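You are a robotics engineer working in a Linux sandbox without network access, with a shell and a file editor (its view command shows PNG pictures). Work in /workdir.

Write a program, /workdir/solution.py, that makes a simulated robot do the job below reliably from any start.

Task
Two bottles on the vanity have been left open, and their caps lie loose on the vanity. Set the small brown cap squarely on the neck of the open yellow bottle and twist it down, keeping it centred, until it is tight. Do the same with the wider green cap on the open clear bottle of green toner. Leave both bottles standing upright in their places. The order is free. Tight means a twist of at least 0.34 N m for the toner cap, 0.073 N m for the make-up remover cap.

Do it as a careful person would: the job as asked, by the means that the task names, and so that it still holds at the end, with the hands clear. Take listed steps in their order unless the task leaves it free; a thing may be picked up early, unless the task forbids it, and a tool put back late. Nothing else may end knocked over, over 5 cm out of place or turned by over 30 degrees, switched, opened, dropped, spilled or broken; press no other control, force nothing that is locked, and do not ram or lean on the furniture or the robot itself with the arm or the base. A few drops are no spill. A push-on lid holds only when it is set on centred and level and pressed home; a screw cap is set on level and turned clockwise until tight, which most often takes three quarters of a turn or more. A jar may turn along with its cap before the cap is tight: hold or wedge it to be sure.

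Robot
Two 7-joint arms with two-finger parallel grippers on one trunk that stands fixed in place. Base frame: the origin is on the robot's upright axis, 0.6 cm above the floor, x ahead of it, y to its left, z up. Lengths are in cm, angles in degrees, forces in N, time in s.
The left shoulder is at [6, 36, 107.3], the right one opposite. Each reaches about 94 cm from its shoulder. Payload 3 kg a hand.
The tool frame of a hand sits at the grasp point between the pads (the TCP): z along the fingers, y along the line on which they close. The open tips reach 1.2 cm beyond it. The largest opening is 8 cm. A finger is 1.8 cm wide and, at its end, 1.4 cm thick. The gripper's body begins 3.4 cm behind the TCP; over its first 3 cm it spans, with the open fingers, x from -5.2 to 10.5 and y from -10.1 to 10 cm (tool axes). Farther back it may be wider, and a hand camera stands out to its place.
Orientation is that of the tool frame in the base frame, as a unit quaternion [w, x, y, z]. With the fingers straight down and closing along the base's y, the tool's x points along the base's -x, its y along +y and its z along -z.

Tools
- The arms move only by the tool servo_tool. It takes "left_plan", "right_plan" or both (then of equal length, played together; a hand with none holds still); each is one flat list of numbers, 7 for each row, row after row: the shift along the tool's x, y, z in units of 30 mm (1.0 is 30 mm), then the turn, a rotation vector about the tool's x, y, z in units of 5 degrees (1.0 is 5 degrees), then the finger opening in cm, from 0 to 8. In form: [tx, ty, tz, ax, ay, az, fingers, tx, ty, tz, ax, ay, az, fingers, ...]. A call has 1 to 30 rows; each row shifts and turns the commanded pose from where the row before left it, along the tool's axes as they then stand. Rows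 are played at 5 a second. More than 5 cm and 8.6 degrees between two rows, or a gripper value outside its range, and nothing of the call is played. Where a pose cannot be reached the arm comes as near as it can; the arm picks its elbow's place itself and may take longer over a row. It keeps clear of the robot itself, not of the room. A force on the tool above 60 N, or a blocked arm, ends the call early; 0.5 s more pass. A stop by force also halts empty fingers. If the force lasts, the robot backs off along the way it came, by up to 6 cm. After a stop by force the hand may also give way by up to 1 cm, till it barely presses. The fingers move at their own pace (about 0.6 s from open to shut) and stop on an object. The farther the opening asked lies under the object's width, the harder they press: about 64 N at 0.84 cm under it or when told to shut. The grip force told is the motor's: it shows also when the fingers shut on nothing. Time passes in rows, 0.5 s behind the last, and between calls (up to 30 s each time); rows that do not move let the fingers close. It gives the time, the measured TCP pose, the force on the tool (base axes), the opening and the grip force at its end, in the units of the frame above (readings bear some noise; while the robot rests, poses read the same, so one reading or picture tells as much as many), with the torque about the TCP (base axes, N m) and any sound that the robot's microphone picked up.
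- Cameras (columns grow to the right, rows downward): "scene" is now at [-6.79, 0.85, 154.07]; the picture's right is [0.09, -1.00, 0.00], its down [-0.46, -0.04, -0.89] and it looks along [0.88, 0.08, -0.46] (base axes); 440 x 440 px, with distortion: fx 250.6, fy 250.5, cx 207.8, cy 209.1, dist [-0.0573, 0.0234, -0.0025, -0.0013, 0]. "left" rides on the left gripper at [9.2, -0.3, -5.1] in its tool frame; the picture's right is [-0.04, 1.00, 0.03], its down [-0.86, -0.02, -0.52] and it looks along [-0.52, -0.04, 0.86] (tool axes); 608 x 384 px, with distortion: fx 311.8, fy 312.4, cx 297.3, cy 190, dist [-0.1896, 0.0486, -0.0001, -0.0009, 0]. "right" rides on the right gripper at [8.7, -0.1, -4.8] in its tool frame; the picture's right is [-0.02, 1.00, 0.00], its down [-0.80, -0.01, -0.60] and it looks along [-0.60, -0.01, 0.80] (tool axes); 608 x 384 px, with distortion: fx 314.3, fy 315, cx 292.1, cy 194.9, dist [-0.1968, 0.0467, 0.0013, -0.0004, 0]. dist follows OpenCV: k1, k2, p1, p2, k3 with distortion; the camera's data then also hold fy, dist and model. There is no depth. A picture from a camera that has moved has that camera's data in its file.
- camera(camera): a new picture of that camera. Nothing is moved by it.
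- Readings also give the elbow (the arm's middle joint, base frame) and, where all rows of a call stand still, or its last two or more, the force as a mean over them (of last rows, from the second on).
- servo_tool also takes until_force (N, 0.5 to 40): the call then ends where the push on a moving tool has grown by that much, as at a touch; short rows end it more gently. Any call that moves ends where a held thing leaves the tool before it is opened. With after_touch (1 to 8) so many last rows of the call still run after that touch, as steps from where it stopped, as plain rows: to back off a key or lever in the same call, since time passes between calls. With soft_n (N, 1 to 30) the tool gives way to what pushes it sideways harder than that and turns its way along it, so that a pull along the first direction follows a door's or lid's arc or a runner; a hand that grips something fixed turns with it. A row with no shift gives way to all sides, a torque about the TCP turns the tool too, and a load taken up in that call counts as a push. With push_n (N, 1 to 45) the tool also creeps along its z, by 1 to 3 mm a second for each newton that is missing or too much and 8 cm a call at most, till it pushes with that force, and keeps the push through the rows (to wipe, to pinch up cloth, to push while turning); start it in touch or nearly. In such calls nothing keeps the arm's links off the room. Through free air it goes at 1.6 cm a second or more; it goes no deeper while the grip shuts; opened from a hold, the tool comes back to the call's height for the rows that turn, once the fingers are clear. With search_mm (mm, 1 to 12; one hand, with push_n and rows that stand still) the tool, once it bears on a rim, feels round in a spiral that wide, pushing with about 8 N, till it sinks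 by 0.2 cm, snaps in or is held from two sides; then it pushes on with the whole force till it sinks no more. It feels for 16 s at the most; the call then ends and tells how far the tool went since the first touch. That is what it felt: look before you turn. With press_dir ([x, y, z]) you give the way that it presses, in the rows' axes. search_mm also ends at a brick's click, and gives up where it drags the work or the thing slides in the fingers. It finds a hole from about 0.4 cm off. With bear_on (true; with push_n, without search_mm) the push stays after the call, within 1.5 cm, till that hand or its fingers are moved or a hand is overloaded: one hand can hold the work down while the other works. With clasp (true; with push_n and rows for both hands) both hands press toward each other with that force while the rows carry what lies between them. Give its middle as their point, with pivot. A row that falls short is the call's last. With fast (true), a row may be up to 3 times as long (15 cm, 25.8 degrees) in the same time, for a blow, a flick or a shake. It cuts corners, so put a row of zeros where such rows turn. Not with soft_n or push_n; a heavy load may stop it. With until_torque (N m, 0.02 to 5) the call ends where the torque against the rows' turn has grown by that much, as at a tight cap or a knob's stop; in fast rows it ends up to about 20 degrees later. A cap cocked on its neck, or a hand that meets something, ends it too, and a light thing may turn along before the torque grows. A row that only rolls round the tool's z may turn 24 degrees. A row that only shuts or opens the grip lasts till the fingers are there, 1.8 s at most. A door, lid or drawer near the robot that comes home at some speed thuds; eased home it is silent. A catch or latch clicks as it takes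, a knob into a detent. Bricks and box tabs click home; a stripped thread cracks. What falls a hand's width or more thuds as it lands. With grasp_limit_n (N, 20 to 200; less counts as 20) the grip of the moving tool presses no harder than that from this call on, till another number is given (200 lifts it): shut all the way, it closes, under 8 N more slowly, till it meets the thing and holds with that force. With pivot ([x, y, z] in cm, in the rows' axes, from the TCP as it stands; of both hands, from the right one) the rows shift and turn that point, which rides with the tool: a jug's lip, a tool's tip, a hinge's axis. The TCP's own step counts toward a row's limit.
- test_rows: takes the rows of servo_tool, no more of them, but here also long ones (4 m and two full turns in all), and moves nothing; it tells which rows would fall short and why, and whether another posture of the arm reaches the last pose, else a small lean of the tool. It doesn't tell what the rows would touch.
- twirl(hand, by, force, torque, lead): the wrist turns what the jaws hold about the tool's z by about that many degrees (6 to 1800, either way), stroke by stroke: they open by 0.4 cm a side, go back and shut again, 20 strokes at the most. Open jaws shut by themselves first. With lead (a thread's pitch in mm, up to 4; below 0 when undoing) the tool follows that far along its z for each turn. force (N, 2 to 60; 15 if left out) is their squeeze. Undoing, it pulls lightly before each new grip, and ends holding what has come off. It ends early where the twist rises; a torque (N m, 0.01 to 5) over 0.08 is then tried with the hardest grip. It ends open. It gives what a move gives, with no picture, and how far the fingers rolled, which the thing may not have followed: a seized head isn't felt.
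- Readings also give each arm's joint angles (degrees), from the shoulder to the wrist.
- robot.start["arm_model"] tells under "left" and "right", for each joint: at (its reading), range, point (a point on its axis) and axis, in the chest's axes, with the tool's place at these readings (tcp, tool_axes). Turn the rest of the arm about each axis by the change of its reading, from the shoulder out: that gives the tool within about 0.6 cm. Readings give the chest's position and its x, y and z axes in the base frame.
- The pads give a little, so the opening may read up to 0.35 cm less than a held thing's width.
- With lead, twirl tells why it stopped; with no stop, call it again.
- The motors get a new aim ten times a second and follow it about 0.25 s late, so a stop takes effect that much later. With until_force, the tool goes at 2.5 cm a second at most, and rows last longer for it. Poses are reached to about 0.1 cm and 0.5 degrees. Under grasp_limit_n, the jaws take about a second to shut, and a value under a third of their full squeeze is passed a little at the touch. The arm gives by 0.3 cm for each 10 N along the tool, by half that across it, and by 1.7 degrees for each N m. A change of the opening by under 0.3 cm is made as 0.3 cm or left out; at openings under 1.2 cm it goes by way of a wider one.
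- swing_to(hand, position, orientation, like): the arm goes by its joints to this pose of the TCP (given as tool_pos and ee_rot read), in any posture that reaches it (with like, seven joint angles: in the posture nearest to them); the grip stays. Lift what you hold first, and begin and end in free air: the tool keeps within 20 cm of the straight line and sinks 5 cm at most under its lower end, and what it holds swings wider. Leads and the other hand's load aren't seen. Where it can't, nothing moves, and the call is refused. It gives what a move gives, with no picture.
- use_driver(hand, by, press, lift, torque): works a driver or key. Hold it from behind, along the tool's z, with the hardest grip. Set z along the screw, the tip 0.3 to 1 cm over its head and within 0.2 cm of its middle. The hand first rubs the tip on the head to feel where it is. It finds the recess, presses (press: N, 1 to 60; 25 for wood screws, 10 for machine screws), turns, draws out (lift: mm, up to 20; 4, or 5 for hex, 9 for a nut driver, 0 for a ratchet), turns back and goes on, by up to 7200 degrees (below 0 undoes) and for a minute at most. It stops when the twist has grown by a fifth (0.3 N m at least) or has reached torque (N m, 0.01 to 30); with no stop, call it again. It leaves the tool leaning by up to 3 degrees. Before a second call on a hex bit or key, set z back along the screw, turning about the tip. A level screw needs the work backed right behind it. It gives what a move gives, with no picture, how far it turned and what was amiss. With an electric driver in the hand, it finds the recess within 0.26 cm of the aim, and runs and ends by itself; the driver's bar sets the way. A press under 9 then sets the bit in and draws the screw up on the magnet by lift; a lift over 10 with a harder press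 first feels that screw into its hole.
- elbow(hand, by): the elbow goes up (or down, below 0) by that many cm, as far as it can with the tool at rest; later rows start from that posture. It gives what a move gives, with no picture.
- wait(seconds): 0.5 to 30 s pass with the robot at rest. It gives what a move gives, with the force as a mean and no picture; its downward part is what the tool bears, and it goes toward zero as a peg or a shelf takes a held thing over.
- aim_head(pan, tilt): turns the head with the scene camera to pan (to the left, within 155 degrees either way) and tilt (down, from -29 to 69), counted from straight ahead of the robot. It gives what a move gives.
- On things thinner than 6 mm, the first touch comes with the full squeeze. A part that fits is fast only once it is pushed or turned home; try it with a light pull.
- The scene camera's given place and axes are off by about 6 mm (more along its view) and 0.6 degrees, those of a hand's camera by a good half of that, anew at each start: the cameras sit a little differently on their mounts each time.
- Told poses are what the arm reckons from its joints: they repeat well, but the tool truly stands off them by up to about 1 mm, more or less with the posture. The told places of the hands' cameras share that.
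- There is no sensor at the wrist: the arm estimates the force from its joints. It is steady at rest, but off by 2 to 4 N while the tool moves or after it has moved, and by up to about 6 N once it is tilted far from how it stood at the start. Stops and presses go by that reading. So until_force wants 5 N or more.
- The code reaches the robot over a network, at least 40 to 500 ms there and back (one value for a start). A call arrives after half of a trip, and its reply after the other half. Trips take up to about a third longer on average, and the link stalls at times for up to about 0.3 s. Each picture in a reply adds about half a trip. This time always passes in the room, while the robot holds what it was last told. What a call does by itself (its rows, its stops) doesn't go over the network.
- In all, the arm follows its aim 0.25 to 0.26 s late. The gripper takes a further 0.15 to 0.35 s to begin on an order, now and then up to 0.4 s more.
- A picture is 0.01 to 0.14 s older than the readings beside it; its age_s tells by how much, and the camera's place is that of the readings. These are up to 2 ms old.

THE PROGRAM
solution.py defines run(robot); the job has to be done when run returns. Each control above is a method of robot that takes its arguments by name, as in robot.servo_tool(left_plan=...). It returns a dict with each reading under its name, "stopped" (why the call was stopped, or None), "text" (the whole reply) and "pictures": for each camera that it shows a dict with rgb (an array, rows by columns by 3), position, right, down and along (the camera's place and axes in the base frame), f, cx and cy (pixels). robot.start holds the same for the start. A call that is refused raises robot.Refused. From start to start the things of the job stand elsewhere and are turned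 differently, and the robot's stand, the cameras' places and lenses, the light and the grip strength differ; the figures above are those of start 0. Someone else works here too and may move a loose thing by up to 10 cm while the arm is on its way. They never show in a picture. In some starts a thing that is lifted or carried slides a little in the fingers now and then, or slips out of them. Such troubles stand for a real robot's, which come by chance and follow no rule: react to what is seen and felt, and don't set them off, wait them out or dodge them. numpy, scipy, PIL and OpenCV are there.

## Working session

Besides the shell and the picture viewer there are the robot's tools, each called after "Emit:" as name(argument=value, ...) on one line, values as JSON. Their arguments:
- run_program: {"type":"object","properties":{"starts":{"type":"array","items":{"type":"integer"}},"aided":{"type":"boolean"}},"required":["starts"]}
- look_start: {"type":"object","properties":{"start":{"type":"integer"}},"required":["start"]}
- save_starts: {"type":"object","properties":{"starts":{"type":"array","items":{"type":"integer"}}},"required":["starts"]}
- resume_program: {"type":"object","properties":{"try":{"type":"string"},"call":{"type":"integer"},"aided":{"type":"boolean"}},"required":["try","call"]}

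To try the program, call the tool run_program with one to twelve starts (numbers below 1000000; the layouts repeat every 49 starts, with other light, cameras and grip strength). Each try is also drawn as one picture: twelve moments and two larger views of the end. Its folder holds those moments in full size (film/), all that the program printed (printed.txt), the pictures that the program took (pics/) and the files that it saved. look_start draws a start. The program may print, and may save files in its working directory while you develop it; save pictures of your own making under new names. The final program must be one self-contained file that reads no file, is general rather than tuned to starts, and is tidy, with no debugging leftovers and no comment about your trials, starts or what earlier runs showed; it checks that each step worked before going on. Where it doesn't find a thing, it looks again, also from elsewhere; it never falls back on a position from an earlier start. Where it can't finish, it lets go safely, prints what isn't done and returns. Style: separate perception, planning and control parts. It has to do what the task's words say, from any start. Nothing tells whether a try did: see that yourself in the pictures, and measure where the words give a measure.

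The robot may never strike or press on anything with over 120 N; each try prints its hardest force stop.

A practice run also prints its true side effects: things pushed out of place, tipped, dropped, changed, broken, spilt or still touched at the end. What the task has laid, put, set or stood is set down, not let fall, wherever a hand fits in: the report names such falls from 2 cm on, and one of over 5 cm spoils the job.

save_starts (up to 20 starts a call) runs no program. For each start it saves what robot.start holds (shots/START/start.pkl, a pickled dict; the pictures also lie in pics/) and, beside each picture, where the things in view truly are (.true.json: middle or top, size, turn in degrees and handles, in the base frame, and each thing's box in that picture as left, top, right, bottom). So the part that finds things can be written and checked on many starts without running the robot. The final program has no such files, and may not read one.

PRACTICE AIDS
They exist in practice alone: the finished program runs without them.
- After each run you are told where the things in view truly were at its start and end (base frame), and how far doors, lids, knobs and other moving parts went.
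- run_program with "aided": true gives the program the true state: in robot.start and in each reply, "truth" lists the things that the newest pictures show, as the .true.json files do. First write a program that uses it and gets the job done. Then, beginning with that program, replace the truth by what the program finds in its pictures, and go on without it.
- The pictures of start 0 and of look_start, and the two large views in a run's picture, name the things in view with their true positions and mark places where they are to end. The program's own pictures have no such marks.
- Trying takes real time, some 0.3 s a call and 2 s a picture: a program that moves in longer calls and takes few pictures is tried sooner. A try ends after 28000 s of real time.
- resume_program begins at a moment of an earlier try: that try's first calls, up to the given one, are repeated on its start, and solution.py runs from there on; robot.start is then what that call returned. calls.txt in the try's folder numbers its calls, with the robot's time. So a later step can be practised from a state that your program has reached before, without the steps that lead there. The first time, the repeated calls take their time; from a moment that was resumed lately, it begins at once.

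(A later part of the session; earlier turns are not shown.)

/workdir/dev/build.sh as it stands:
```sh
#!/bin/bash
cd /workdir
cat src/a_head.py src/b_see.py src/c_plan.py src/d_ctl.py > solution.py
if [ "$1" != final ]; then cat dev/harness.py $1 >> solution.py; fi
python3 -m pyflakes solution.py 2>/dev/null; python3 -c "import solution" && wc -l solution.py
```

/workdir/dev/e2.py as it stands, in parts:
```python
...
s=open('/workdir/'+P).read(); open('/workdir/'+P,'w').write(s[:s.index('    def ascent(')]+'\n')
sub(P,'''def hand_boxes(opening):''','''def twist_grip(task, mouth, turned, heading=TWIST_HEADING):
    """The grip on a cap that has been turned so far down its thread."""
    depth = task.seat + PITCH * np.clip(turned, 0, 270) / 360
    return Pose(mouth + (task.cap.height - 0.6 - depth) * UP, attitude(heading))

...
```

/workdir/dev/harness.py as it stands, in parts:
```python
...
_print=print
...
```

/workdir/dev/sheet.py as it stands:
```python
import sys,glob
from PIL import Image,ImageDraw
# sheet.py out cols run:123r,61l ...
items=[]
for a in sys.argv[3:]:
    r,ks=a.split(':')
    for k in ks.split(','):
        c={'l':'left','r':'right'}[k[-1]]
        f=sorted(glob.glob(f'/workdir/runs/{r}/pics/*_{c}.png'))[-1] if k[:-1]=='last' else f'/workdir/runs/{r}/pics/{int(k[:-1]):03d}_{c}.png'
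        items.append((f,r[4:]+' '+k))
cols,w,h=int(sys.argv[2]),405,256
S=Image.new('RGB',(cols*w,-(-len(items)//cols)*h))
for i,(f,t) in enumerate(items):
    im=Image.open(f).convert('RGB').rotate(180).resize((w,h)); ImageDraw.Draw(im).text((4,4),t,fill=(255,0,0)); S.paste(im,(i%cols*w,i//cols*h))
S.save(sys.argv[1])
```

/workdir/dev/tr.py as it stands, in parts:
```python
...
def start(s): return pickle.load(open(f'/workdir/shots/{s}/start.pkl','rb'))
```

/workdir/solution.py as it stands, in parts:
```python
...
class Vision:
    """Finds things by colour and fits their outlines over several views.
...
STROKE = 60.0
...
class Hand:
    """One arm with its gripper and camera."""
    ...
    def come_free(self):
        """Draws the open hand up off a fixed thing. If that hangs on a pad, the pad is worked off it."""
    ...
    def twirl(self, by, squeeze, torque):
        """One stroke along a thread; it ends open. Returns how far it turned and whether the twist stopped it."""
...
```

View /workdir/runs/033_start3178/film.png

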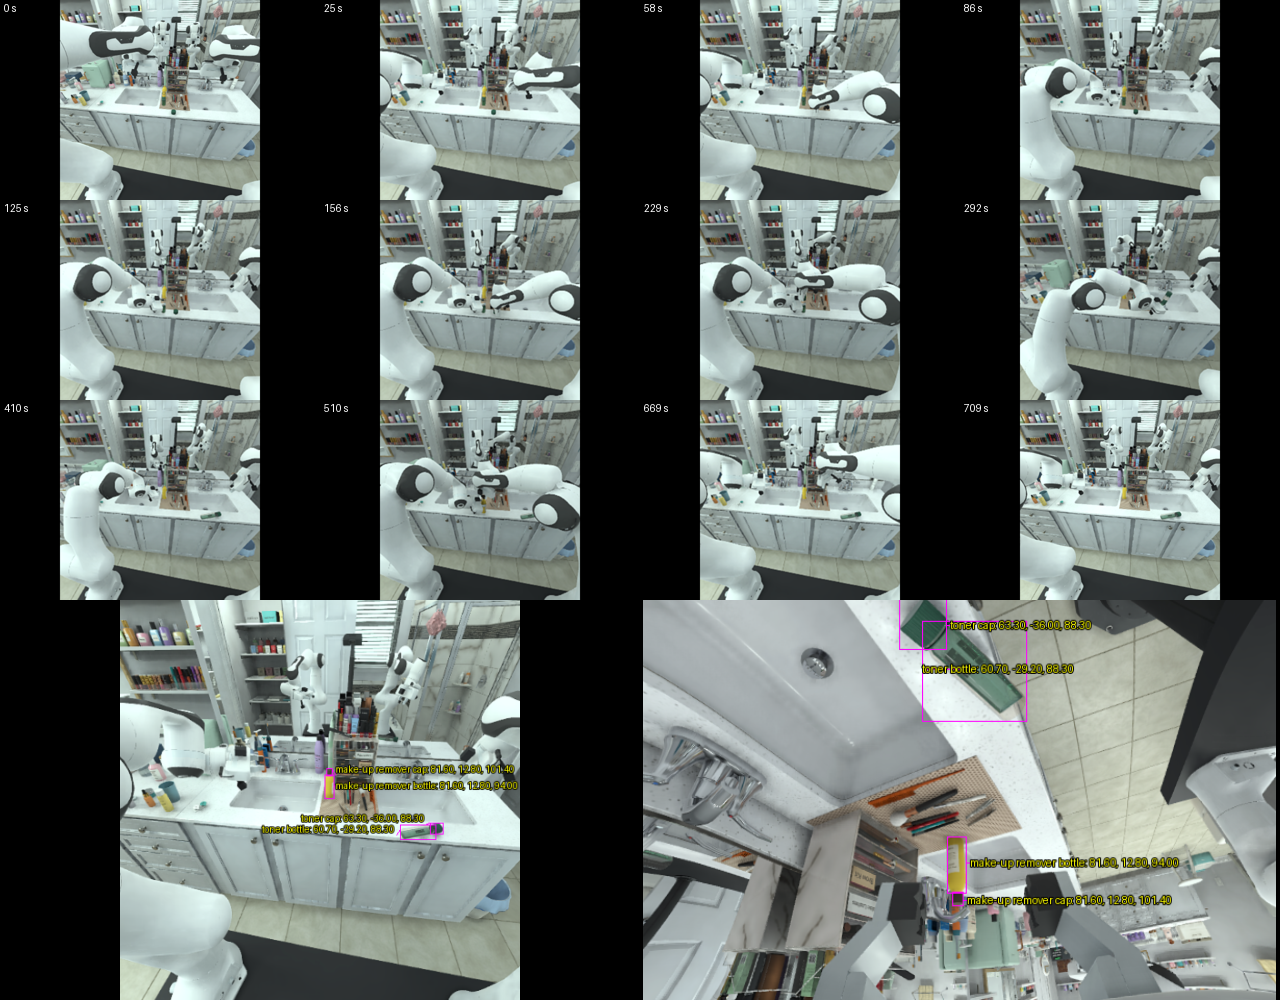

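```bash
cd /workdir; grep -n twirl runs/033_start3178/calls.txt; n=$(grep twirl runs/033_start3178/calls.txt | sed -n 5p | cut -d' ' -f1); sed -n "$((n-4)),$((n+50))p" runs/033_start3178/calls.txt | tr '\n' ';'; ls runs/033_start3178/pics | grep png | tr '\n' ' '; for r in 019_start4 020_start34 021_start34 022_start34 023_start4 024_start4; do echo; echo == $r; cut -c1-220 runs/$r/printed.txt | head -40; done
```

```text
125:125 192.0 s twirl
128:128 203.0 s twirl
131:131 214.0 s twirl
137:137 228.7 s twirl
140:140 246.7 s twirl
311:311 530.4 s twirl
314:314 541.4 s twirl
317:317 552.2 s twirl
323:323 566.3 s twirl
326:326 583.5 s twirl
136 222.5 s servo_tool;137 228.7 s twirl;138 231.4 s servo_tool;139 232.5 s wait;140 246.7 s twirl;141 248.3 s servo_tool;142 249.3 s servo_tool;143 251.0 s servo_tool;144 252.9 s servo_tool;145 253.8 s servo_tool;146 255.7 s servo_tool;147 256.9 s servo_tool;148 259.0 s servo_tool;149 260.2 s servo_tool;150 261.9 s servo_tool;151 263.8 s servo_tool;152 264.7 s servo_tool;153 266.7 s servo_tool;154 267.8 s servo_tool;155 270.1 s servo_tool;156 271.2 s wait;157 272.9 s servo_tool;158 274.3 s servo_tool;159 278.4 s servo_tool;160 279.5 s servo_tool;161 286.0 s servo_tool;162 292.2 s servo_tool;163 296.5 s servo_tool;164 297.8 s servo_tool;165 300.2 s servo_tool;166 301.4 s wait;167 301.6 s camera;168 302.8 s wait;169 303.0 s camera;170 304.7 s servo_tool;171 307.9 s servo_tool;172 312.4 s servo_tool;173 315.7 s servo_tool;174 316.8 s wait;175 317.0 s camera;176 319.6 s servo_tool;177 320.7 s wait;178 320.9 s camera;179 322.7 s servo_tool;180 323.9 s wait;181 324.0 s camera;182 327.2 s servo_tool;183 328.3 s wait;184 328.5 s camera;185 332.0 s servo_tool;186 333.2 s wait;187 333.4 s camera;188 337.1 s servo_tool;189 338.2 s wait;190 338.4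 s camera;000_left.png 000_right.png 000_scene.png 006_right.png 010_right.png 014_right.png 017_right.png 021_right.png 025_right.png 032_right.png 035_right.png 050_right.png 059_left.png 061_right.png 065_left.png 067_right.png 083_left.png 086_right.png 088_left.png 090_right.png 094_left.png 096_right.png 106_right.png 109_right.png 113_right.png 118_right.png 122_right.png 138_right.png 147_right.png 201_left.png 203_right.png 210_right.png 213_right.png 216_right.png 220_right.png 223_right.png 226_right.png 229_right.png 233_right.png 238_right.png 242_right.png 245_right.png 248_right.png 251_right.png 254_right.png 258_right.png 261_right.png 269_left.png 271_right.png 274_left.png 276_right.png 291_left.png 293_right.png 295_left.png 297_right.png 300_left.png 302_right.png 313_right.png 316_right.png 319_right.png 325_right.png 328_right.png 338_right.png 351_right.png 388_left.png 390_right.png 393_right.png 396_right.png 399_right.png 403_right.png 406_right.png 409_right.png 412_right.png 415_right.png 422_right.png 425_right.png 428_right.png 431_right.png 434_right.png 437_right.png 440_right.png 443_right.png 
== 019_start4
start L [62.68  8.11 97.75] R [ 63.25   8.64 102.6 ] F [10.5  6.2 -2.2] 5.85 
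closed L [63.05  8.59 97.69] R [ 63.01   8.49 102.6 ] F [ 1.1 -0.6 -0.3] 3.9 
open L [63.06  8.61 97.69] R [ 63.01   8.49 102.59] F [ 0.6 -1.1 -0.4] 5.4 
closed L [63.05  8.6  97.69] R [ 63.02   8.49 102.59] F [ 0.7 -0.7  0.1] 3.9 
open 4.5 L [63.06  8.61 97.69] R [ 63.02   8.49 102.59] F [ 0.4 -1.1  0. ] 4.5 
roll 10 L [63.06  8.61 97.69] R [ 63.05   8.46 102.6 ] F [ 0.  -0.1 -0.1] 4.5 
roll -10 L [63.06  8.61 97.69] R [ 63.02   8.51 102.57] F [ 0.6 -0.2  0.1] 4.5 
open L [63.06  8.61 97.69] R [ 63.03   8.51 102.56] F [ 0.6 -0.3  0. ] 5.4 
x 0.5 L [63.06  8.61 97.69] R [ 63.44   8.19 102.54] F [0.  0.6 0.1] 4.6 
x -1.0 L [63.06  8.61 97.69] R [ 62.61   8.82 102.57] F [ 1.3 -0.4  0.9] 4.6 
x 0.5 L [63.06  8.61 97.69] R [ 63.02   8.49 102.57] F [ 1.2 -0.4  0.6] 4.6 
open L [63.06  8.61 97.69] R [ 63.02   8.5  102.56] F [ 1.3 -0.3  0.7] 5.4 
rise L [63.06  8.61 97.69] R [ 63.03   8.51 105.6 ] F [0.6 0.6 0.6] 5.4 

== 020_start34
[8.1, 4.3, 0.7]
L [60.54 11.18 96.58] R [ 60.57  11.09 102.19] F [ 1.2 -1.1  1.1] 2.44
L [60.33 10.82 96.63] R [ 60.7  11.2 102.2] F [6.8 3.8 0.4] 3.8
L [60.55 11.2  96.61] R [ 60.6   11.1  102.21] F [ 1.7 -2.   1. ] 2.44
L [60.34 10.8  96.64] R [ 60.7   11.17 102.2 ] F [6.4 3.3 0. ] 3.8
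L [60.54 11.19 96.6 ] R [ 60.59  11.11 102.19] F [ 0.7 -2.4  1.6] 2.44
L [60.34 10.82 96.63] R [ 60.69  11.21 102.2 ] F [6.6 3.  0.1] 3.8
L [60.54 11.18 96.61] R [ 60.6   11.12 102.21] F [ 0.6 -2.7  0.9] 2.44
L [60.33 10.84 96.6 ] R [ 60.73  11.22 102.19] F [5.8 2.7 0. ] 3.8

== 021_start34
roll 10 L [60.26 10.79 96.63] R [ 60.72  11.17 102.2 ] F [10.2  2.8  4.5] 3.86 
roll 10 L [60.26 10.84 96.65] R [ 60.76  11.1  102.19] F [11.   3.2  4.6] 3.86 
roll -10 L [60.28 10.82 96.65] R [ 60.72  11.16 102.2 ] F [10.3  5.   2.2] 3.86 
roll -10 L [60.38 10.91 96.64] R [ 60.66  11.24 102.14] F [7.5 2.2 4.8] 3.89 
roll -10 L [60.37 10.91 96.64] R [ 60.56  11.24 102.16] F [6.2 3.2 4.1] 3.89 
roll -10 L [60.4  10.9  96.64] R [ 60.55  11.27 102.16] F [4.9 3.6 2.6] 3.89 
roll 10 L [60.38 10.9  96.64] R [ 60.57  11.22 102.17] F [6.1 2.2 3.4] 3.89 
roll 10 L [60.37 10.9  96.64] R [ 60.61  11.18 102.15] F [6.  1.8 1.9] 3.89 
x 0.4 L [60.4  10.83 96.65] R [ 60.72  11.07 102.14] F [2.4 3.7 1.8] 3.89 
x 0.4 L [60.48 10.8  96.65] R [ 60.9   10.98 102.13] F [-1.1  4.6  2.5] 3.89 
x -0.8 L [60.35 10.89 96.62] R [ 60.65  11.16 102.12] F [5.9 1.  2.3] 3.89 
x -0.4 L [60.58 11.19 96.61] R [ 60.15  11.31 101.93] F [ 1.4 -1.2 -0.6] 3.93 
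x -0.4 L [60.56 11.18 96.62] R [ 59.82  11.52 101.92] F [ 1.8 -2.4 -0.2] 3.93 
x 0.8 L [60.55 11.18 96.62] R [ 60.55  11.08 101.94] F [ 2.  -2.  -0.6] 3.93 
z 0.3 L [60.56 11.18 96.62] R [ 60.52  11.12 101.67] F [ 2.5 -2.  -0.5] 3.93 
z -0.3 L [60.56 11.18 96.61] R [ 60.52  11.12 101.96] F [ 2.7 -2.  -0.6] 3.93 

== 022_start34
x 1.2 L [60.55 10.58 96.64] R [ 61.1   10.91 102.22] F [-4.1  8.8  6.4] 3.89 
x -1.2 L [60.32 10.77 96.64] R [ 60.73  11.13 102.19] F [9.  3.5 5.7] 3.86 
x -1.2 L [60.04 10.98 96.66] R [ 60.29  11.45 102.23] F [21.1 -1.6  4.4] 3.83 
x 1.2 L [60.24 10.82 96.65] R [ 60.61  11.23 102.2 ] F [7.2 5.7 4.9] 3.86 
x 1.2 L [60.54 10.6  96.67] R [ 61.14  10.88 102.23] F [-4.9  7.7  5.8] 3.89 
x -1.2 L [60.31 10.78 96.64] R [ 60.73  11.14 102.2 ] F [6.2 2.7 5.4] 3.89 
x -1.2 L [60.02 11.01 96.64] R [ 60.27  11.47 102.21] F [18.5 -2.7  3.9] 3.86 
x 1.2 L [60.22 10.84 96.64] R [ 60.6   11.23 102.19] F [6.3 3.3 4.3] 3.86 

== 023_start4
x 1.2 L [63.06  8.64 97.69] R [ 63.9    7.76 102.66] F [ 0.2 -0.5  0.2] 5.97 
x -1.2 L [63.06  8.61 97.7 ] R [ 63.01   8.48 102.6 ] F [ 1.  -1.  -0.9] 5.97 
x -1.2 L [63.06  8.61 97.7 ] R [ 62.09   9.26 102.58] F [ 1.2 -1.2 -0.3] 5.97 
x 1.2 L [63.06  8.62 97.7 ] R [ 62.99   8.51 102.6 ] F [-0.6  0.2  1. ] 5.97 
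x 1.2 L [63.06  8.61 97.7 ] R [ 63.92   7.77 102.56] F [-0.2 -0.2  0.1] 5.97 
x -1.2 L [63.05  8.61 97.7 ] R [ 63.02   8.49 102.64] F [ 0.6 -0.3 -0.1] 5.97 
x -1.2 L [63.06  8.62 97.69] R [ 62.1    9.3  102.57] F [ 0.1 -0.5 -1. ] 5.97 
x 1.2 L [63.05  8.61 97.7 ] R [ 63.01   8.51 102.56] F [ 0.1 -0.5  0.4] 5.97 

== 024_start4
[10.6, 6.2, -2.2]
L [62.63  7.94 98.17] R [ 63.22   8.55 103.04] F [ 3.4  0.5 -0.9] 5.94 True
L [62.58  7.99 97.97] R [ 63.16   8.54 102.79] F [4.8 1.  4.4] 5.94 False
L [62.72  8.09 98.16] R [ 64.03   7.94 102.34] F [ 0.5 -1.  -0.4] 5.97 False
L [62.71  8.06 98.09] R [ 62.36   9.43 102.58] F [-0.1  0.  -0.8] 5.97 False
L [62.72  8.04 98.1 ] R [ 63.27   8.57 102.62] F [0.3 0.7 0.9] 5.97 False
L [63.05  8.54 98.05] R [ 63.07   8.39 102.59] F [-8.6 -7.8  1.6] 3.85 False
L [62.71  8.05 98.09] R [ 63.06   8.38 102.61] F [ 0.6 -0.1  0.3] 5.87 False
L [62.7   8.02 98.05] R [ 63.43   8.84 105.54] F [ 1.1 -0.4  0.1] 5.87 False
```

```bash
cd /workdir/dev; python3 sheet.py a.png 4 033_start3178:147r,201l,203r,210r,213r,216r,220r,223r,226r,229r,233r,238r; cd ..; sed -n 186,240p runs/033_start3178/calls.txt | tr '\n' ';'; echo; cat src/c_plan.py
```

```text
186 333.2 s wait;187 333.4 s camera;188 337.1 s servo_tool;189 338.2 s wait;190 338.4 s camera;191 343.2 s servo_tool;192 344.4 s wait;193 344.5 s camera;194 348.3 s servo_tool;195 349.4 s wait;196 349.6 s camera;197 354.4 s servo_tool;198 355.2 s servo_tool;199 358.5 s servo_tool;200 359.7 s wait;201 359.8 s camera;202 362.4 s servo_tool;203 363.6 s wait;204 363.7 s camera;205 365.6 s servo_tool;206 366.7 s wait;207 366.9 s camera;208 370.0 s servo_tool;209 371.2 s wait;210 371.3 s camera;211 374.6 s servo_tool;212 375.7 s wait;213 375.9 s camera;214 379.6 s servo_tool;215 380.7 s wait;216 380.9 s camera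;217 385.8 s servo_tool;218 386.9 s wait;219 387.1 s camera;220 390.9 s servo_tool;221 392.0 s wait;222 392.2 s camera;223 397.0 s servo_tool;224 397.8 s servo_tool;225 399.0 s wait;226 402.0 s servo_tool;227 410.4 s servo_tool;228 411.6 s wait;229 411.8 s camera;230 413.0 s wait;231 413.2 s camera;232 415.0 s servo_tool;233 416.2 s wait;234 416.4 s camera;235 417.6 s wait;236 417.8 s camera;237 420.4 s servo_tool;238 421.3 s servo_tool;239 422.5 s wait;240 424.2 s servo_tool;
# ======================================================================================
# Planning
# ======================================================================================

RIGHT_SHOULDER = np.array([6.0, -36.0, 107.3])
RIGHT_REACH = 74.5          # from the shoulder to a point 21 cm behind the TCP
STRIP = -3.6                # where things are stood on the bare strip before the mat, in the bench's frame
LIFT = 0.5                  # a bottle is carried low, so that it can't fall far ...
CLIMB = 0.03                # ... on a slightly rising way, so that it isn't dragged if it has slid down
OVER_CLUTTER = 2.6          # a lift that clears the things that lie flat
OVER_CAPS = 3.5             # a lift that clears everything but the bottles
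OVER_BOTTLES = 25.0         # height over the counter at which the right hand clears all
LEFT_OVER_BOTTLES = 30.0    # the same for the left hand, whose camera hangs under it
STAND_OFF = 7.0             # from here the left hand looks at a bottle and goes straight in
BOTTLE_OPENING = 5.5
GRIP_HEIGHT = 1.45          # of the TCP over a cap's rim, so that the tips just clear the counter
TWIST_HEADING = 145.0       # strokes from here keep the right fingers beside the left hand
STROKE = 60.0
PITCH = 0.4                 # by which a cap sinks in a full turn
CATCH_TURN = 150.0          # by then a cap should have caught its thread ...
MOST_TURN = 900.0           # ... and by then be tight

# Where the right hand looks from: (position, heading, dip), first in the base frame, then the bench's.
FIRST_LOOKS = (((55, 0, 122), 0, 90), ((60, -14, 122), 60, 90), ((50, 6, 121), -20, 80),
               ((48, -12, 124), 20, 80), ((58, -25, 124), 45, 80))
SURVEY_LOOKS = (((-5, 6, 28), -20, 90), ((-10, -11, 28), 40, 65), ((6, -11, 28), 100, 85))
SEARCH_LOOKS = (((-1, -6, 27), 60, 90), ((0, -2, 27), 0, 90), *SURVEY_LOOKS,
                ((0, -18, 27), 20, 90), ((2, -2, 27), 140, 90), ((-3, 8, 27), 50, 80))
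RIGHT_REST = ((-6, -36, 30), 70, 70)


@dataclass(frozen=True)
class Pose:
    position: np.ndarray
    axes: np.ndarray

    def shifted(self, offset):
        return Pose(self.position + offset, self.axes)

    def at_height(self, z):
        return Pose(at_height(self.position, z), self.axes)

    def backed_off(self, distance):
        """Level, against the way that the fingers point."""
        return self.shifted(-distance * unit(self.axes[:, 2] * [1, 1, 0]))

    def turn_to(self, other):
        """The rotation vector that leads to another pose, in this one's axes."""
        return Rotation.from_matrix(self.axes.T @ other.axes).as_rotvec(degrees=True)

    def toward(self, other, share):
        turn = Rotation.from_rotvec(share * self.turn_to(other), degrees=True).as_matrix()
        return Pose(self.position + share * (other.position - self.position), self.axes @ turn)


LEFT_REST = Pose(np.array([55.0, 34.0, 118.0]), attitude(-65, 10))
LEFT_POSTURE = [0, 0, 0, 130, 110, 70, -130]    # leaves the wrist room for all grips from the side


def cap_opening(shape):
    return 2 * shape.radius + 1.4


def twist_grip(task, mouth, turned):
    """The grip on a cap that has been turned so far down its thread."""
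    depth = task.seat + PITCH * min(turned, 270) / 360
    return Pose(mouth + (task.cap.height - 0.6 - depth) * UP, attitude(TWIST_HEADING))


def hand_boxes(opening):
    """Low and high corners of boxes round the tips, fingers, body, camera and wrist, in tool axes."""
    tip, knuckle = opening / 2 + 1.4, opening / 2 + 3.0
    return np.array([[[-0.9, -tip, -1.2], [0.9, tip, 1.2]],
                     [[-1.2, -knuckle, -3.4], [1.2, knuckle, -1.2]],
                     [[-3.2, -10.1, -11.0], [3.2, 10.1, -3.4]],
                     [[-5.2, -2.3, -9.0], [12.0, 2.3, -3.4]],
                     [[-6.0, -6.0, -26.0], [6.0, 6.0, -11.0]]])


def hand_balls(pose):
    local = np.concatenate([grid(low, high, 2.0).reshape(-1, 3) for low, high in hand_boxes(BOTTLE_OPENING)])
    return as_balls(pose.position + local @ pose.axes.T, 0.5)


def clearance(poses, opening, balls):
    """The least distance between the balls and a hand at any of the poses."""
    low, high = hand_boxes(opening).transpose(1, 0, 2)
    local = np.array([(balls[:, :3] - pose.position) @ pose.axes for pose in poses])[:, :, None]
    distances = np.linalg.norm(local - np.clip(local, low, high), axis=-1).min(axis=2)
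    return (distances - balls[:, 3]).min(initial=np.inf)


def way_up(pose):
    return [pose.shifted(rise * UP) for rise in (0, 1.5, 3, 6, 10, 14, 18)]


def way_in(grip):
    return [grip.backed_off(back) for back in np.linspace(0, STAND_OFF, 8)]


def track(corners):
    return np.concatenate([np.linspace(a, b, 30) for a, b in zip(corners, corners[1:])])


def right_reaches(pose):
    return np.linalg.norm(pose.position - 21.0 * pose.axes[:, 2] - RIGHT_SHOULDER) < RIGHT_REACH


class World:
    """What is known of the vanity and the things on it, and the plans that follow from that."""

    def __init__(self, camera_reach):
        self.bench = None
        self.camera_reach = camera_reach    # how far the left camera stands out from the fingers
        self.things = {}                    # by name: the bottles, and the caps while they lie loose
        self.clutter = np.zeros((0, 3))     # points of the counter that something else lies on

    def note(self, thing):
        self.things[thing.shape.name] = thing
        return thing

    def forget(self, shape):
        self.things.pop(shape.name, None)

    def others(self, *shapes):
        return [thing for name, thing in self.things.items() if name not in [shape.name for shape in shapes]]

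    def loose_caps(self):
        return self.others(*(task.bottle for task in TASKS))

    def obstacles(self, shape, left_pose):
        """What the right hand has to keep clear of when it handles a cap."""
        return np.concatenate([thing_balls(self.others(shape)), hand_balls(left_pose)])

    def height(self, above_counter):
        return self.bench.origin[2] + above_counter

    def pose(self, place, heading, dip):
        return Pose(self.bench.to_base(place), attitude(heading, dip))

    def counter_grid(self):
        return self.bench.surface(self.bench.to_base(grid([-9, -35, 0], [28, 30, 0], 0.5)))

    def bare(self, spots, radius):
        return flat_distance(self.clutter[:, None], np.atleast_2d(spots)).min(initial=np.inf) > radius

    # ---- bottles

    def bottle_grip(self, task, foot, swerve=0.0):
        """The left hand's grip from the side, dipped just enough for its camera to clear the counter.

        At the back of the mat it comes more from the front, to keep a finger off what stands behind.
        """
        heading = np.interp(self.bench.from_base(foot)[0], [11, 16], [-65, -55]) + swerve
        dips = np.radians(np.arange(10, 40, 0.5))
        drops = self.camera_reach * np.cos(dips) - 6.6 * np.sin(dips)
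        dip = np.degrees(dips[np.argmax(drops < task.waist - 0.8)])
        return Pose(foot + task.waist * UP, attitude(np.clip(heading, -90, -50), dip))

    def swerve(self, task, foot, things):
        """By how much the left hand's heading has to avoid the things. None if no heading does."""
        balls = thing_balls(things)
        return next((swerve for swerve in (0, -12, 10, -25)
                     if clearance(way_in(self.bottle_grip(task, foot, swerve)), BOTTLE_OPENING, balls) > 0.3), None)

    def free_spots(self, lefts, things, room):
        """The bare spots along the strip that have so much room, or else the roomiest one."""
        def merit(spot):
            return self.bare(spot, 2.8), min([room] + [flat_distance(thing.foot, spot) for thing in things])

        spots = [self.bench.to_base([STRIP, left, 0]) for left in lefts]
        return [spot for spot in spots if merit(spot) == max(map(merit, spots))]

    def work_spot(self, task):
        """Where a bottle is capped: within the right hand's reach and, if possible, clear of the caps."""
        lefts = [left for left in range(11, -16, -1)
                 if flat_distance(self.bench.to_base([STRIP, left, 0]), RIGHT_SHOULDER) < RIGHT_REACH - 2]
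        bottles = self.others(task.bottle, *(cap.shape for cap in self.loose_caps()))
        spots = self.free_spots(lefts or [-15], bottles, room=13.0)
        foot = self.things[task.bottle.name].foot
        spots.sort(key=lambda spot: min(flat_distance(spot, foot), 1.0))
        return next((spot for spot in spots if not any(self.hinders(cap, task, spot) for cap in self.loose_caps())),
                    spots[0])

    def parking_spot(self, task):
        """A spot at the right end of the strip, out of the way of the work on the other bottle."""
        return self.free_spots(range(-21, -29, -1), self.others(task.bottle), room=12.5)[0]

    def hurdle(self, shape, corners):
        """The lift with which a bottle, and the camera that trails it, clear what is on their way."""
        feet = track(corners)
        swept = np.concatenate([feet, feet - 6.5 * direction(-65)])
        lifts = [thing.shape.height + 1.2 for thing in self.others(shape)
                 if flat_distance(swept, thing.foot).min() < thing.shape.radius + 3.0]
        return max(lifts + [LIFT if self.bare(feet, shape.radius + 0.5) else OVER_CLUTTER])

    def route(self, bottle, goal):
        """The places that a bottle's foot passes: sideways on the strip, in or out along the clearest lane."""
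        ends = self.bench.from_base(np.array([bottle.foot, goal])).tolist()
        front, back = sorted(ends)
        ways = [self.bench.to_base([front, [front[0], lane, 0], [max(back[0] - 2, front[0]), lane, 0], back])
                for lane in back[1] + np.array([0, 1, 2, 3, 4, 6, -2, -4, -6])]
        way = min(ways, key=lambda way: (self.hurdle(bottle.shape, way), not self.bare(track(way[1:3]), 5.0)))
        if self.hurdle(bottle.shape, way) > bottle.shape.height / 2:
            raise Trouble(f"the other bottle is in the way of the {bottle.shape.name}")
        way = way if ends[0] == front else way[::-1]
        places, z = [], bottle.foot[2] + LIFT
        for a, b in zip(way, way[1:]):
            onto_mat = self.bench.from_base(a)[0] < 0 < self.bench.from_base(b)[0]
            z = max(z + onto_mat * (MAT_THICKNESS + 0.2), self.height(self.hurdle(bottle.shape, [a, b])))
            places += [at_height(a, z), at_height(b, z + CLIMB * flat_distance(a, b))]
            z = places[-1][2]
        return [a for a, b in zip(places, places[1:]) if np.linalg.norm(b - a) > 0.3] + places[-1:]

    def off_edge(self, foot):
        """The shift toward the strip that keeps a bottle from standing half on the mat."""
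        inward = self.bench.from_base(foot)[0]
        return (STRIP - inward) * (STRIP < inward < 1.5) * self.bench.axes[0]

    # ---- caps

    def cap_grip(self, cap, balls, dips=(90,), margin=0.5):
        """A grip from above that clears the balls and, if it can, the clutter too. Else None."""
        opening, clutter = cap_opening(cap.shape), as_balls(self.clutter + 0.7 * UP, 0.3)
        best, best_merit = None, -np.inf
        for dip, heading in product(dips, range(-20, 151, 10)):
            tips = cap.foot + grid(*hand_boxes(opening)[0], 1.8).reshape(-1, 3) @ attitude(heading).T
            step = self.bench.surface(tips)[:, 2].max() - self.bench.surface(cap.foot)[2]
            grip = Pose(cap.foot + (GRIP_HEIGHT + step) * UP, attitude(heading, dip))
            if not right_reaches(grip):
                continue
            room = clearance(way_up(grip), opening, balls)
            merit = (min(room, 3.0) + 2 * min(clearance([grip], opening, clutter), 1.0)
                     - step - 0.003 * abs(heading - 90) - 0.3 * (90 - dip))
            if room > margin and merit > best_merit:
                best, best_merit = grip, merit
        return best

    def hinders(self, cap, task, spot):
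        """Whether a cap is in the way of a bottle held at the spot or, if it is its own, can't be fetched then."""
        bottle, grip = Thing(task.bottle, spot), self.bottle_grip(task, spot)
        if flat_distance(cap.foot, spot) < cap.shape.radius + 3.5 or self.swerve(task, spot, [cap]) != 0:
            return True
        balls = np.concatenate([thing_balls([bottle] + self.others(task.bottle, cap.shape)), hand_balls(grip)])
        return cap.shape is task.cap and not self.cap_grip(cap, balls, margin=0.9)

    def cap_place(self, cap, task, spot, balls):
        """Where a cap can stand on the strip, nearby, without hindering, and the right hand's pose there."""
        feet = self.free_spots(range(-26, 9), self.others(cap.shape), room=5.5)
        for foot in sorted(feet, key=lambda foot: flat_distance(foot, cap.foot)):
            placed = Thing(cap.shape, foot)
            if flat_distance(foot, spot) > 10.5 and not self.hinders(placed, task, spot):
                release = self.cap_grip(placed, balls)
                if release:
                    return placed, release
        raise DeadEnd(f"there is no free place for the {cap.shape.name}")

    def hop(self, shape, start, goal, balls):
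        """The least lift with which the right hand gets a cap from one pose to another."""
        way = [start.toward(goal, share) for share in np.linspace(0, 1, 15)]
        things = self.others(shape)
        flat = all(self.bare(pose.position, shape.radius + 2)
                   and all(flat_distance(pose.position, thing.foot) > 5 for thing in things) for pose in way)
        lift = 1.0 if flat else OVER_CAPS
        room = clearance([pose.shifted(lift * UP) for pose in way], 2 * shape.radius, balls)
        return lift if room > 0.4 else OVER_BOTTLES
```

View /workdir/dev/a.png

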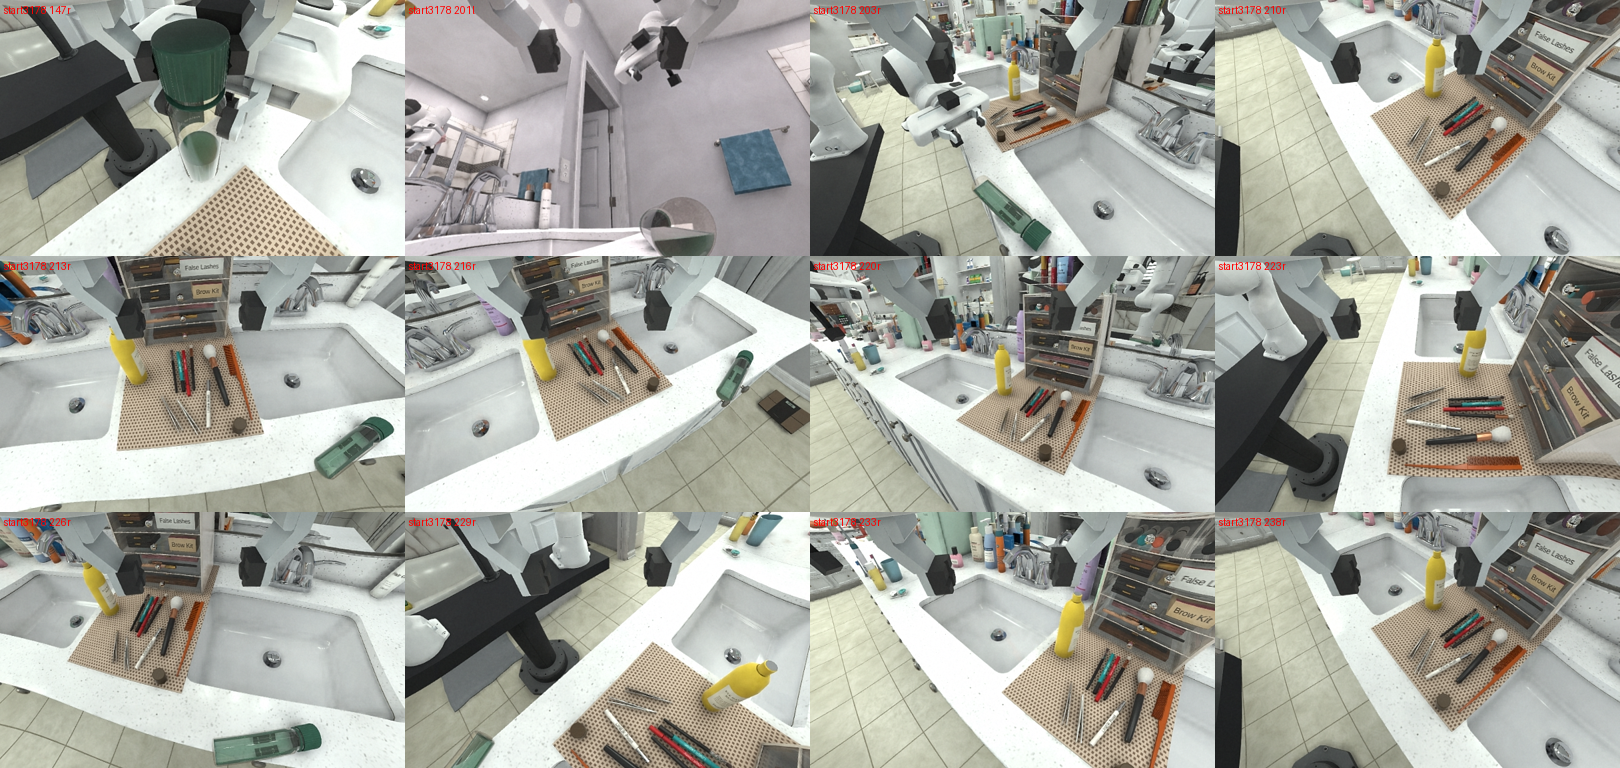

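```bash
cd /workdir; cp solution.py dev/final_v3.py; cat > dev/x_e.py <<'EOF'

# ---------------- experiment: replay of the last stroke and the rise
def _truth(robot):
    out={}
    for c in('right','left'):
        r=robot.camera(camera=c)
        out.update({t['name'][6:9]:(t['centre'],t['yaw'],t['tilt']) for t in r['truth'] if t['name'] in('toner cap','toner bottle')})
    return out
class _P:
    def __init__(s,r): s._r=r; s.start=r.start; s.Refused=r.Refused
    def __getattr__(s,k):
        def call(**kw):
            r=getattr(s._r,k)(**kw)
            _print(k[:5],'L',np.array(r['left_tool_pos']),np.array(r['left_wrist_force']),r['left_finger_gap'],'R',np.array(r['right_tool_pos']),np.array(r['right_wrist_force']),r['right_finger_gap'],bool(r['stopped']),_truth(s._r))
            return r
        return call
def run(robot):
    _print(robot.start['left_tool_pos'],robot.start['right_tool_pos'],_truth(robot))
    R=Hand(_P(robot),'right',Vision()); R.opening=R.gap
    R.twirl(STROKE,40,.55)
    R.come_free()
EOF
dev/build.sh dev/x_e.py
```

```text
1361 solution.py
```

Emit:
resume_program(try="033_start3178", call=139, aided=true)

```text
start 3178: the program ran to its end; ended at 251 s after 8 calls; force stops 0; side effects: toner is still touched; picture: runs/034_start3178/film.png
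truly, at the start (base frame, cm): make-up remover bottle middle [81.7, 12.9, 94.0], turned 22.0 degrees; toner bottle middle [70.7, 12.0, 94.8], turned -87.0 degrees; make-up remover cap middle [67.6, -8.2, 87.6], turned -87.0 degrees; toner cap middle [60.6, 1.8, 87.7], turned -89.0 degrees; eye pencil middle [73.6, -2.9, 86.8], turned -5.0 degrees; mascara middle [97.6, -7.4, 119.7], turned -87.0 degrees; lipstick cap middle [96.9, -5.4, 118.9], turned -117.0 degrees; lipstick middle [96.9, -5.4, 117.2], turned -117.0 degrees; tweezers arm middle [71.0, 1.3, 86.8], turned to -0.0 degrees (shut 0.0, open 5.0); tweezers middle [70.8, 1.7, 86.8], turned -151.0 degrees; lipstick cap middle [97.3, -3.3, 118.9], turned -117.0 degrees; lipstick middle [97.3, -3.3, 117.2], turned -117.0 degrees
truly, at the end (base frame, cm): make-up remover bottle middle [81.7, 12.9, 94.0], turned 22.0 degrees; toner bottle middle [61.2, 10.9, 94.7], turned -88.0 degrees; toner cap middle [61.2, 10.8, 102.0], turned 47.0 degrees; tweezers middle [71.6, 5.1, 86.8], turned -153.0 degrees; tweezers arm middle [71.8, 4.7, 86.8], turned to -0.0 degrees (shut 0.0, open 5.0); tweezers middle [70.8, 1.7, 86.8], turned -151.0 degrees; eye pencil middle [73.6, -2.9, 86.8], turned -5.0 degrees; make-up remover cap middle [67.6, -8.2, 87.6], turned -87.0 degrees; lip brush middle [83.1, 4.5, 86.7], turned 7.0 degrees; eye pencil middle [82.7, 2.8, 86.8], turned -173.0 degrees; lip pencil middle [82.3, 1.5, 86.8], turned -175.0 degrees; eyeshadow brush middle [83.8, 0.0, 86.8], turned 1.0 degrees; powder brush middle [80.6, -5.5, 87.9], turned 9.0 degrees; woven vinyl mat middle [87.0, 2.2, 86.3], turned -87.0 degrees; tail comb middle [79.6, -10.0, 86.6], turned -178.0 degrees; lip pencil middle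 [94.1, 4.4, 93.4], turned -86.0 degrees
truly, parts that move: tweezers arm turns from 0 (shut) to 5 (open) degrees: -0 at the start, -0 to -0 on the way, -0 at the end; tweezers arm turns from 0 (shut) to 5 (open) degrees: -0 at the start, -0 to -0 on the way, -0 at the end; tweezers arm turns from 0 (shut) to 5 (open) degrees: -0 at the start, -0 to -0 on the way, -0 at the end; blush compact lid turns from 0 (shut) to 125 (open) degrees: -0 at the start, -0 to -0 on the way, -0 at the end; blush compact lid turns from 0 (shut) to 125 (open) degrees: -0 at the start, -0 to -0 on the way, -0 at the end
[61.12, 10.96, 97.83] [61.0, 10.94, 102.65] {'bot': ([61.2, 10.9, 94.7], -87.0, 0), 'cap': ([61.2, 10.8, 102.0], 78.0, 0)}
twirl L [61.12 10.97 97.83] [1.8 0.7 1.1] 4.2 R [ 61.05  10.96 102.67] [-0.1  1.  -0.4] 6.03 True {'bot': ([61.2, 10.9, 94.7], -88.0, 0), 'cap': ([61.2, 10.8, 102.0], 47.0, 0)}
servo L [61.12 10.97 97.84] [2.3 0.9 1.9] 4.2 R [ 61.02  10.93 105.64] [-0.8  0.2  0.1] 6.03 False {'bot': ([61.2, 10.9, 94.7], -88.0, 0), 'cap': ([61.2, 10.8, 102.0], 47.0, 0)}
```

```bash
cd /workdir; dev/build.sh final; cat runs/034_start3178/printed.txt; ls runs/034_start3178/pics | grep png | tr '\n' ' '
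```

```text
1273 solution.py
[61.12, 10.96, 97.83] [61.0, 10.94, 102.65] {'bot': ([61.2, 10.9, 94.7], -87.0, 0), 'cap': ([61.2, 10.8, 102.0], 78.0, 0)}
twirl L [61.12 10.97 97.83] [1.8 0.7 1.1] 4.2 R [ 61.05  10.96 102.67] [-0.1  1.  -0.4] 6.03 True {'bot': ([61.2, 10.9, 94.7], -88.0, 0), 'cap': ([61.2, 10.8, 102.0], 47.0, 0)}
servo L [61.12 10.97 97.84] [2.3 0.9 1.9] 4.2 R [ 61.02  10.93 105.64] [-0.8  0.2  0.1] 6.03 False {'bot': ([61.2, 10.9, 94.7], -88.0, 0), 'cap': ([61.2, 10.8, 102.0], 47.0, 0)}
171_right.png 172_left.png 175_right.png 176_left.png 178_right.png 179_left.png 
```

```bash
cd /workdir; sed -i '/R.twirl(STROKE,40,.55)/d; s/_print(robot.start\[.left_tool_pos.\],robot.start\[.right_tool_pos.\],/_print(robot.start["text"],/' dev/x_e.py; dev/build.sh dev/x_e.py
```

```text
1360 solution.py
```

Emit:
resume_program(try="033_start3178", call=140, aided=true)

```text
start 3178: the program ran to its end; ended at 278 s after 47 calls; force stops 0; side effects: toner is still touched; toner/cap is still touched; picture: runs/035_start3178/film.png
truly, at the start (base frame, cm): make-up remover bottle middle [81.7, 12.9, 94.0], turned 22.0 degrees; toner bottle middle [70.7, 12.0, 94.8], turned -87.0 degrees; make-up remover cap middle [67.6, -8.2, 87.6], turned -87.0 degrees; toner cap middle [60.6, 1.8, 87.7], turned -89.0 degrees; eye pencil middle [73.6, -2.9, 86.8], turned -5.0 degrees; mascara middle [97.6, -7.4, 119.7], turned -87.0 degrees; lipstick cap middle [96.9, -5.4, 118.9], turned -117.0 degrees; lipstick middle [96.9, -5.4, 117.2], turned -117.0 degrees; tweezers arm middle [71.0, 1.3, 86.8], turned to -0.0 degrees (shut 0.0, open 5.0); tweezers middle [70.8, 1.7, 86.8], turned -151.0 degrees; lipstick cap middle [97.3, -3.3,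 118.9], turned -117.0 degrees; lipstick middle [97.3, -3.3, 117.2], turned -117.0 degrees
truly, at the end (base frame, cm): make-up remover bottle middle [81.7, 12.9, 94.0], turned 22.0 degrees; toner bottle middle [60.9, 10.3, 96.1], turned -89.0 degrees; toner cap middle [60.8, 10.2, 103.3], turned 46.0 degrees; tweezers middle [71.6, 5.1, 86.8], turned -153.0 degrees; tweezers arm middle [71.8, 4.7, 86.8], turned to -0.0 degrees (shut 0.0, open 5.0); eye pencil middle [73.6, -2.9, 86.8], turned -5.0 degrees; make-up remover cap middle [67.6, -8.2, 87.6], turned -87.0 degrees; eye pencil middle [82.7, 2.8, 86.8], turned -173.0 degrees; lip pencil middle [82.3, 1.5, 86.8], turned -175.0 degrees; eyeshadow brush middle [83.8, 0.0, 86.8], turned 1.0 degrees; powder brush middle [80.6, -5.5, 87.9], turned 9.0 degrees; woven vinyl mat middle [87.0, 2.2, 86.3], turned -87.0 degrees; tail comb middle [79.6, -10.0, 86.6], turned -178.0 degrees; lip pencil middle [94.1, 4.4, 93.4], turned -86.0 degrees; blush compact lid middle [96.6, 7.8, 104.9], turned to -0.0 degrees (shut 0.0, open 125.0); blush compact middle [96.6, 7.8, 104.1], turned -87.0 degrees
truly, parts that move: tweezers arm turns from 0 (shut) to 5 (open) degrees: -0 at the start, -0 to -0 on the way, -0 at the end; blush compact lid turns from 0 (shut) to 125 (open) degrees: -0 at the start, -0 to -0 on the way, -0 at the end
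 4.2 R [ 61.1   10.98 102.9 ] [4.9 2.7 2.4] 5.94 False {'bot': ([60.8, 10.2, 95.0], -89.0, 2), 'cap': ([60.6, 10.1, 102.3], 46.0, 2)}
servo L [61.   10.14 98.02] [10.6 -5.5 -3.2] 4.2 R [ 61.52  10.85 102.8 ] [-9.5  6.9  6.2] 6.0 False {'bot': ([61.1, 10.1, 94.9], -89.0, 2), 'cap': ([61.0, 9.9, 102.2], 46.0, 2)}
servo L [60.68 10.52 98.02] [-4.8  0.9 -7.5] 4.2 R [ 61.09  11.24 102.75] [ 6.5 -3.2  9.1] 5.97 False {'bot': ([60.8, 10.5, 94.9], -89.0, 2), 'cap': ([60.6, 10.3, 102.1], 46.0, 2)}
servo L [60.73 10.48 98.02] [-2.1  2.9 -9. ] 4.2 R [ 61.16  11.22 102.76] [ 4.4 -1.6  8.8] 6.0 False {'bot': ([60.9, 10.4, 94.9], -89.0, 2), 'cap': ([60.7, 10.3, 102.1], 46.0, 2)}
servo L [61.04 11.06 97.92] [  8.1  10.4 -12.3] 4.2 R [ 60.9   11.04 102.7 ] [-4.5 -9.9 11.4] 3.9 False {'bot': ([61.1, 11.0, 94.8], -88.0, 1), 'cap': ([61.0, 10.9, 102.0], 46.0, 1)}
servo L [60.76 10.54 97.99] [-0.7  1.7 -6.7] 4.2 R [ 61.12  11.2  102.74] [ 3.5 -2.2  9.6] 5.79 False {'bot': ([60.9, 10.5, 94.9], -89.0, 2), 'cap': ([60.7, 10.3, 102.1], 46.0, 2)}
servo L [60.82 10.32 98.75] [2.8 0.1 1.8] 4.2 R [ 61.19  11.02 103.53] [-0.9  0.4 -0.6] 5.79 True {'bot': ([60.9, 10.3, 95.6], -89.0, 2), 'cap': ([60.8, 10.1, 102.9], 46.0, 2)}
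servo L [60.83 10.4  98.46] [ 5.4  2.3 -7.5] 4.2 R [ 61.21  11.11 103.2 ] [-2.2 -2.3  9.4] 5.85 False {'bot': ([61.0, 10.3, 95.4], -89.0, 2), 'cap': ([60.8, 10.2, 102.6], 46.0, 2)}
servo L [61.09 10.25 98.25] [ 16.4  -3.6 -16.3] 4.2 R [ 61.59  10.87 103.02] [-14.    2.6  15.8] 5.88 False {'bot': ([61.2, 10.2, 95.1], -89.0, 2), 'cap': ([61.1, 10.0, 102.4], 46.0, 2)}
servo L [60.66 10.56 98.07] [  1.4   5.4 -17.8] 4.2 R [ 61.06  11.22 102.81] [ 2.2 -4.4 19.4] 5.85 False {'bot': ([60.8, 10.5, 95.0], -89.0, 2), 'cap': ([60.6, 10.3, 102.2], 46.0, 2)}
servo L [60.69 10.53 98.03] [  3.4   5.1 -19.1] 4.2 R [ 61.09  11.19 102.78] [ 0.6 -3.6 20.8] 5.85 False {'bot': ([60.9, 10.5, 94.9], -89.0, 2), 'cap': ([60.7, 10.3, 102.2], 46.0, 2)}
servo L [61.03 11.1  98.  ] [ 11.4  13.4 -20.1] 4.2 R [ 60.88  11.03 102.77] [ -8.9 -12.2  22.2] 3.93 False {'bot': ([61.1, 11.0, 94.9], -89.0, 1), 'cap': ([61.1, 10.9, 102.1], 46.0, 1)}
servo L [60.7  10.55 98.21] [  3.8   4.3 -25.2] 4.2 R [ 61.07  11.21 102.97] [-0.6 -3.9 23.8] 5.85 False {'bot': ([60.8, 10.5, 95.1], -89.0, 2), 'cap': ([60.6, 10.3, 102.4], 46.0, 2)}
servo L [60.78 10.39 99.18] [1.3 2.1 3.4] 4.2 R [ 61.2   11.08 103.98] [ 0.6  0.  -4. ] 5.82 False {'bot': ([60.9, 10.3, 96.1], -89.0, 2), 'cap': ([60.8, 10.2, 103.3], 46.0, 1)}
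```

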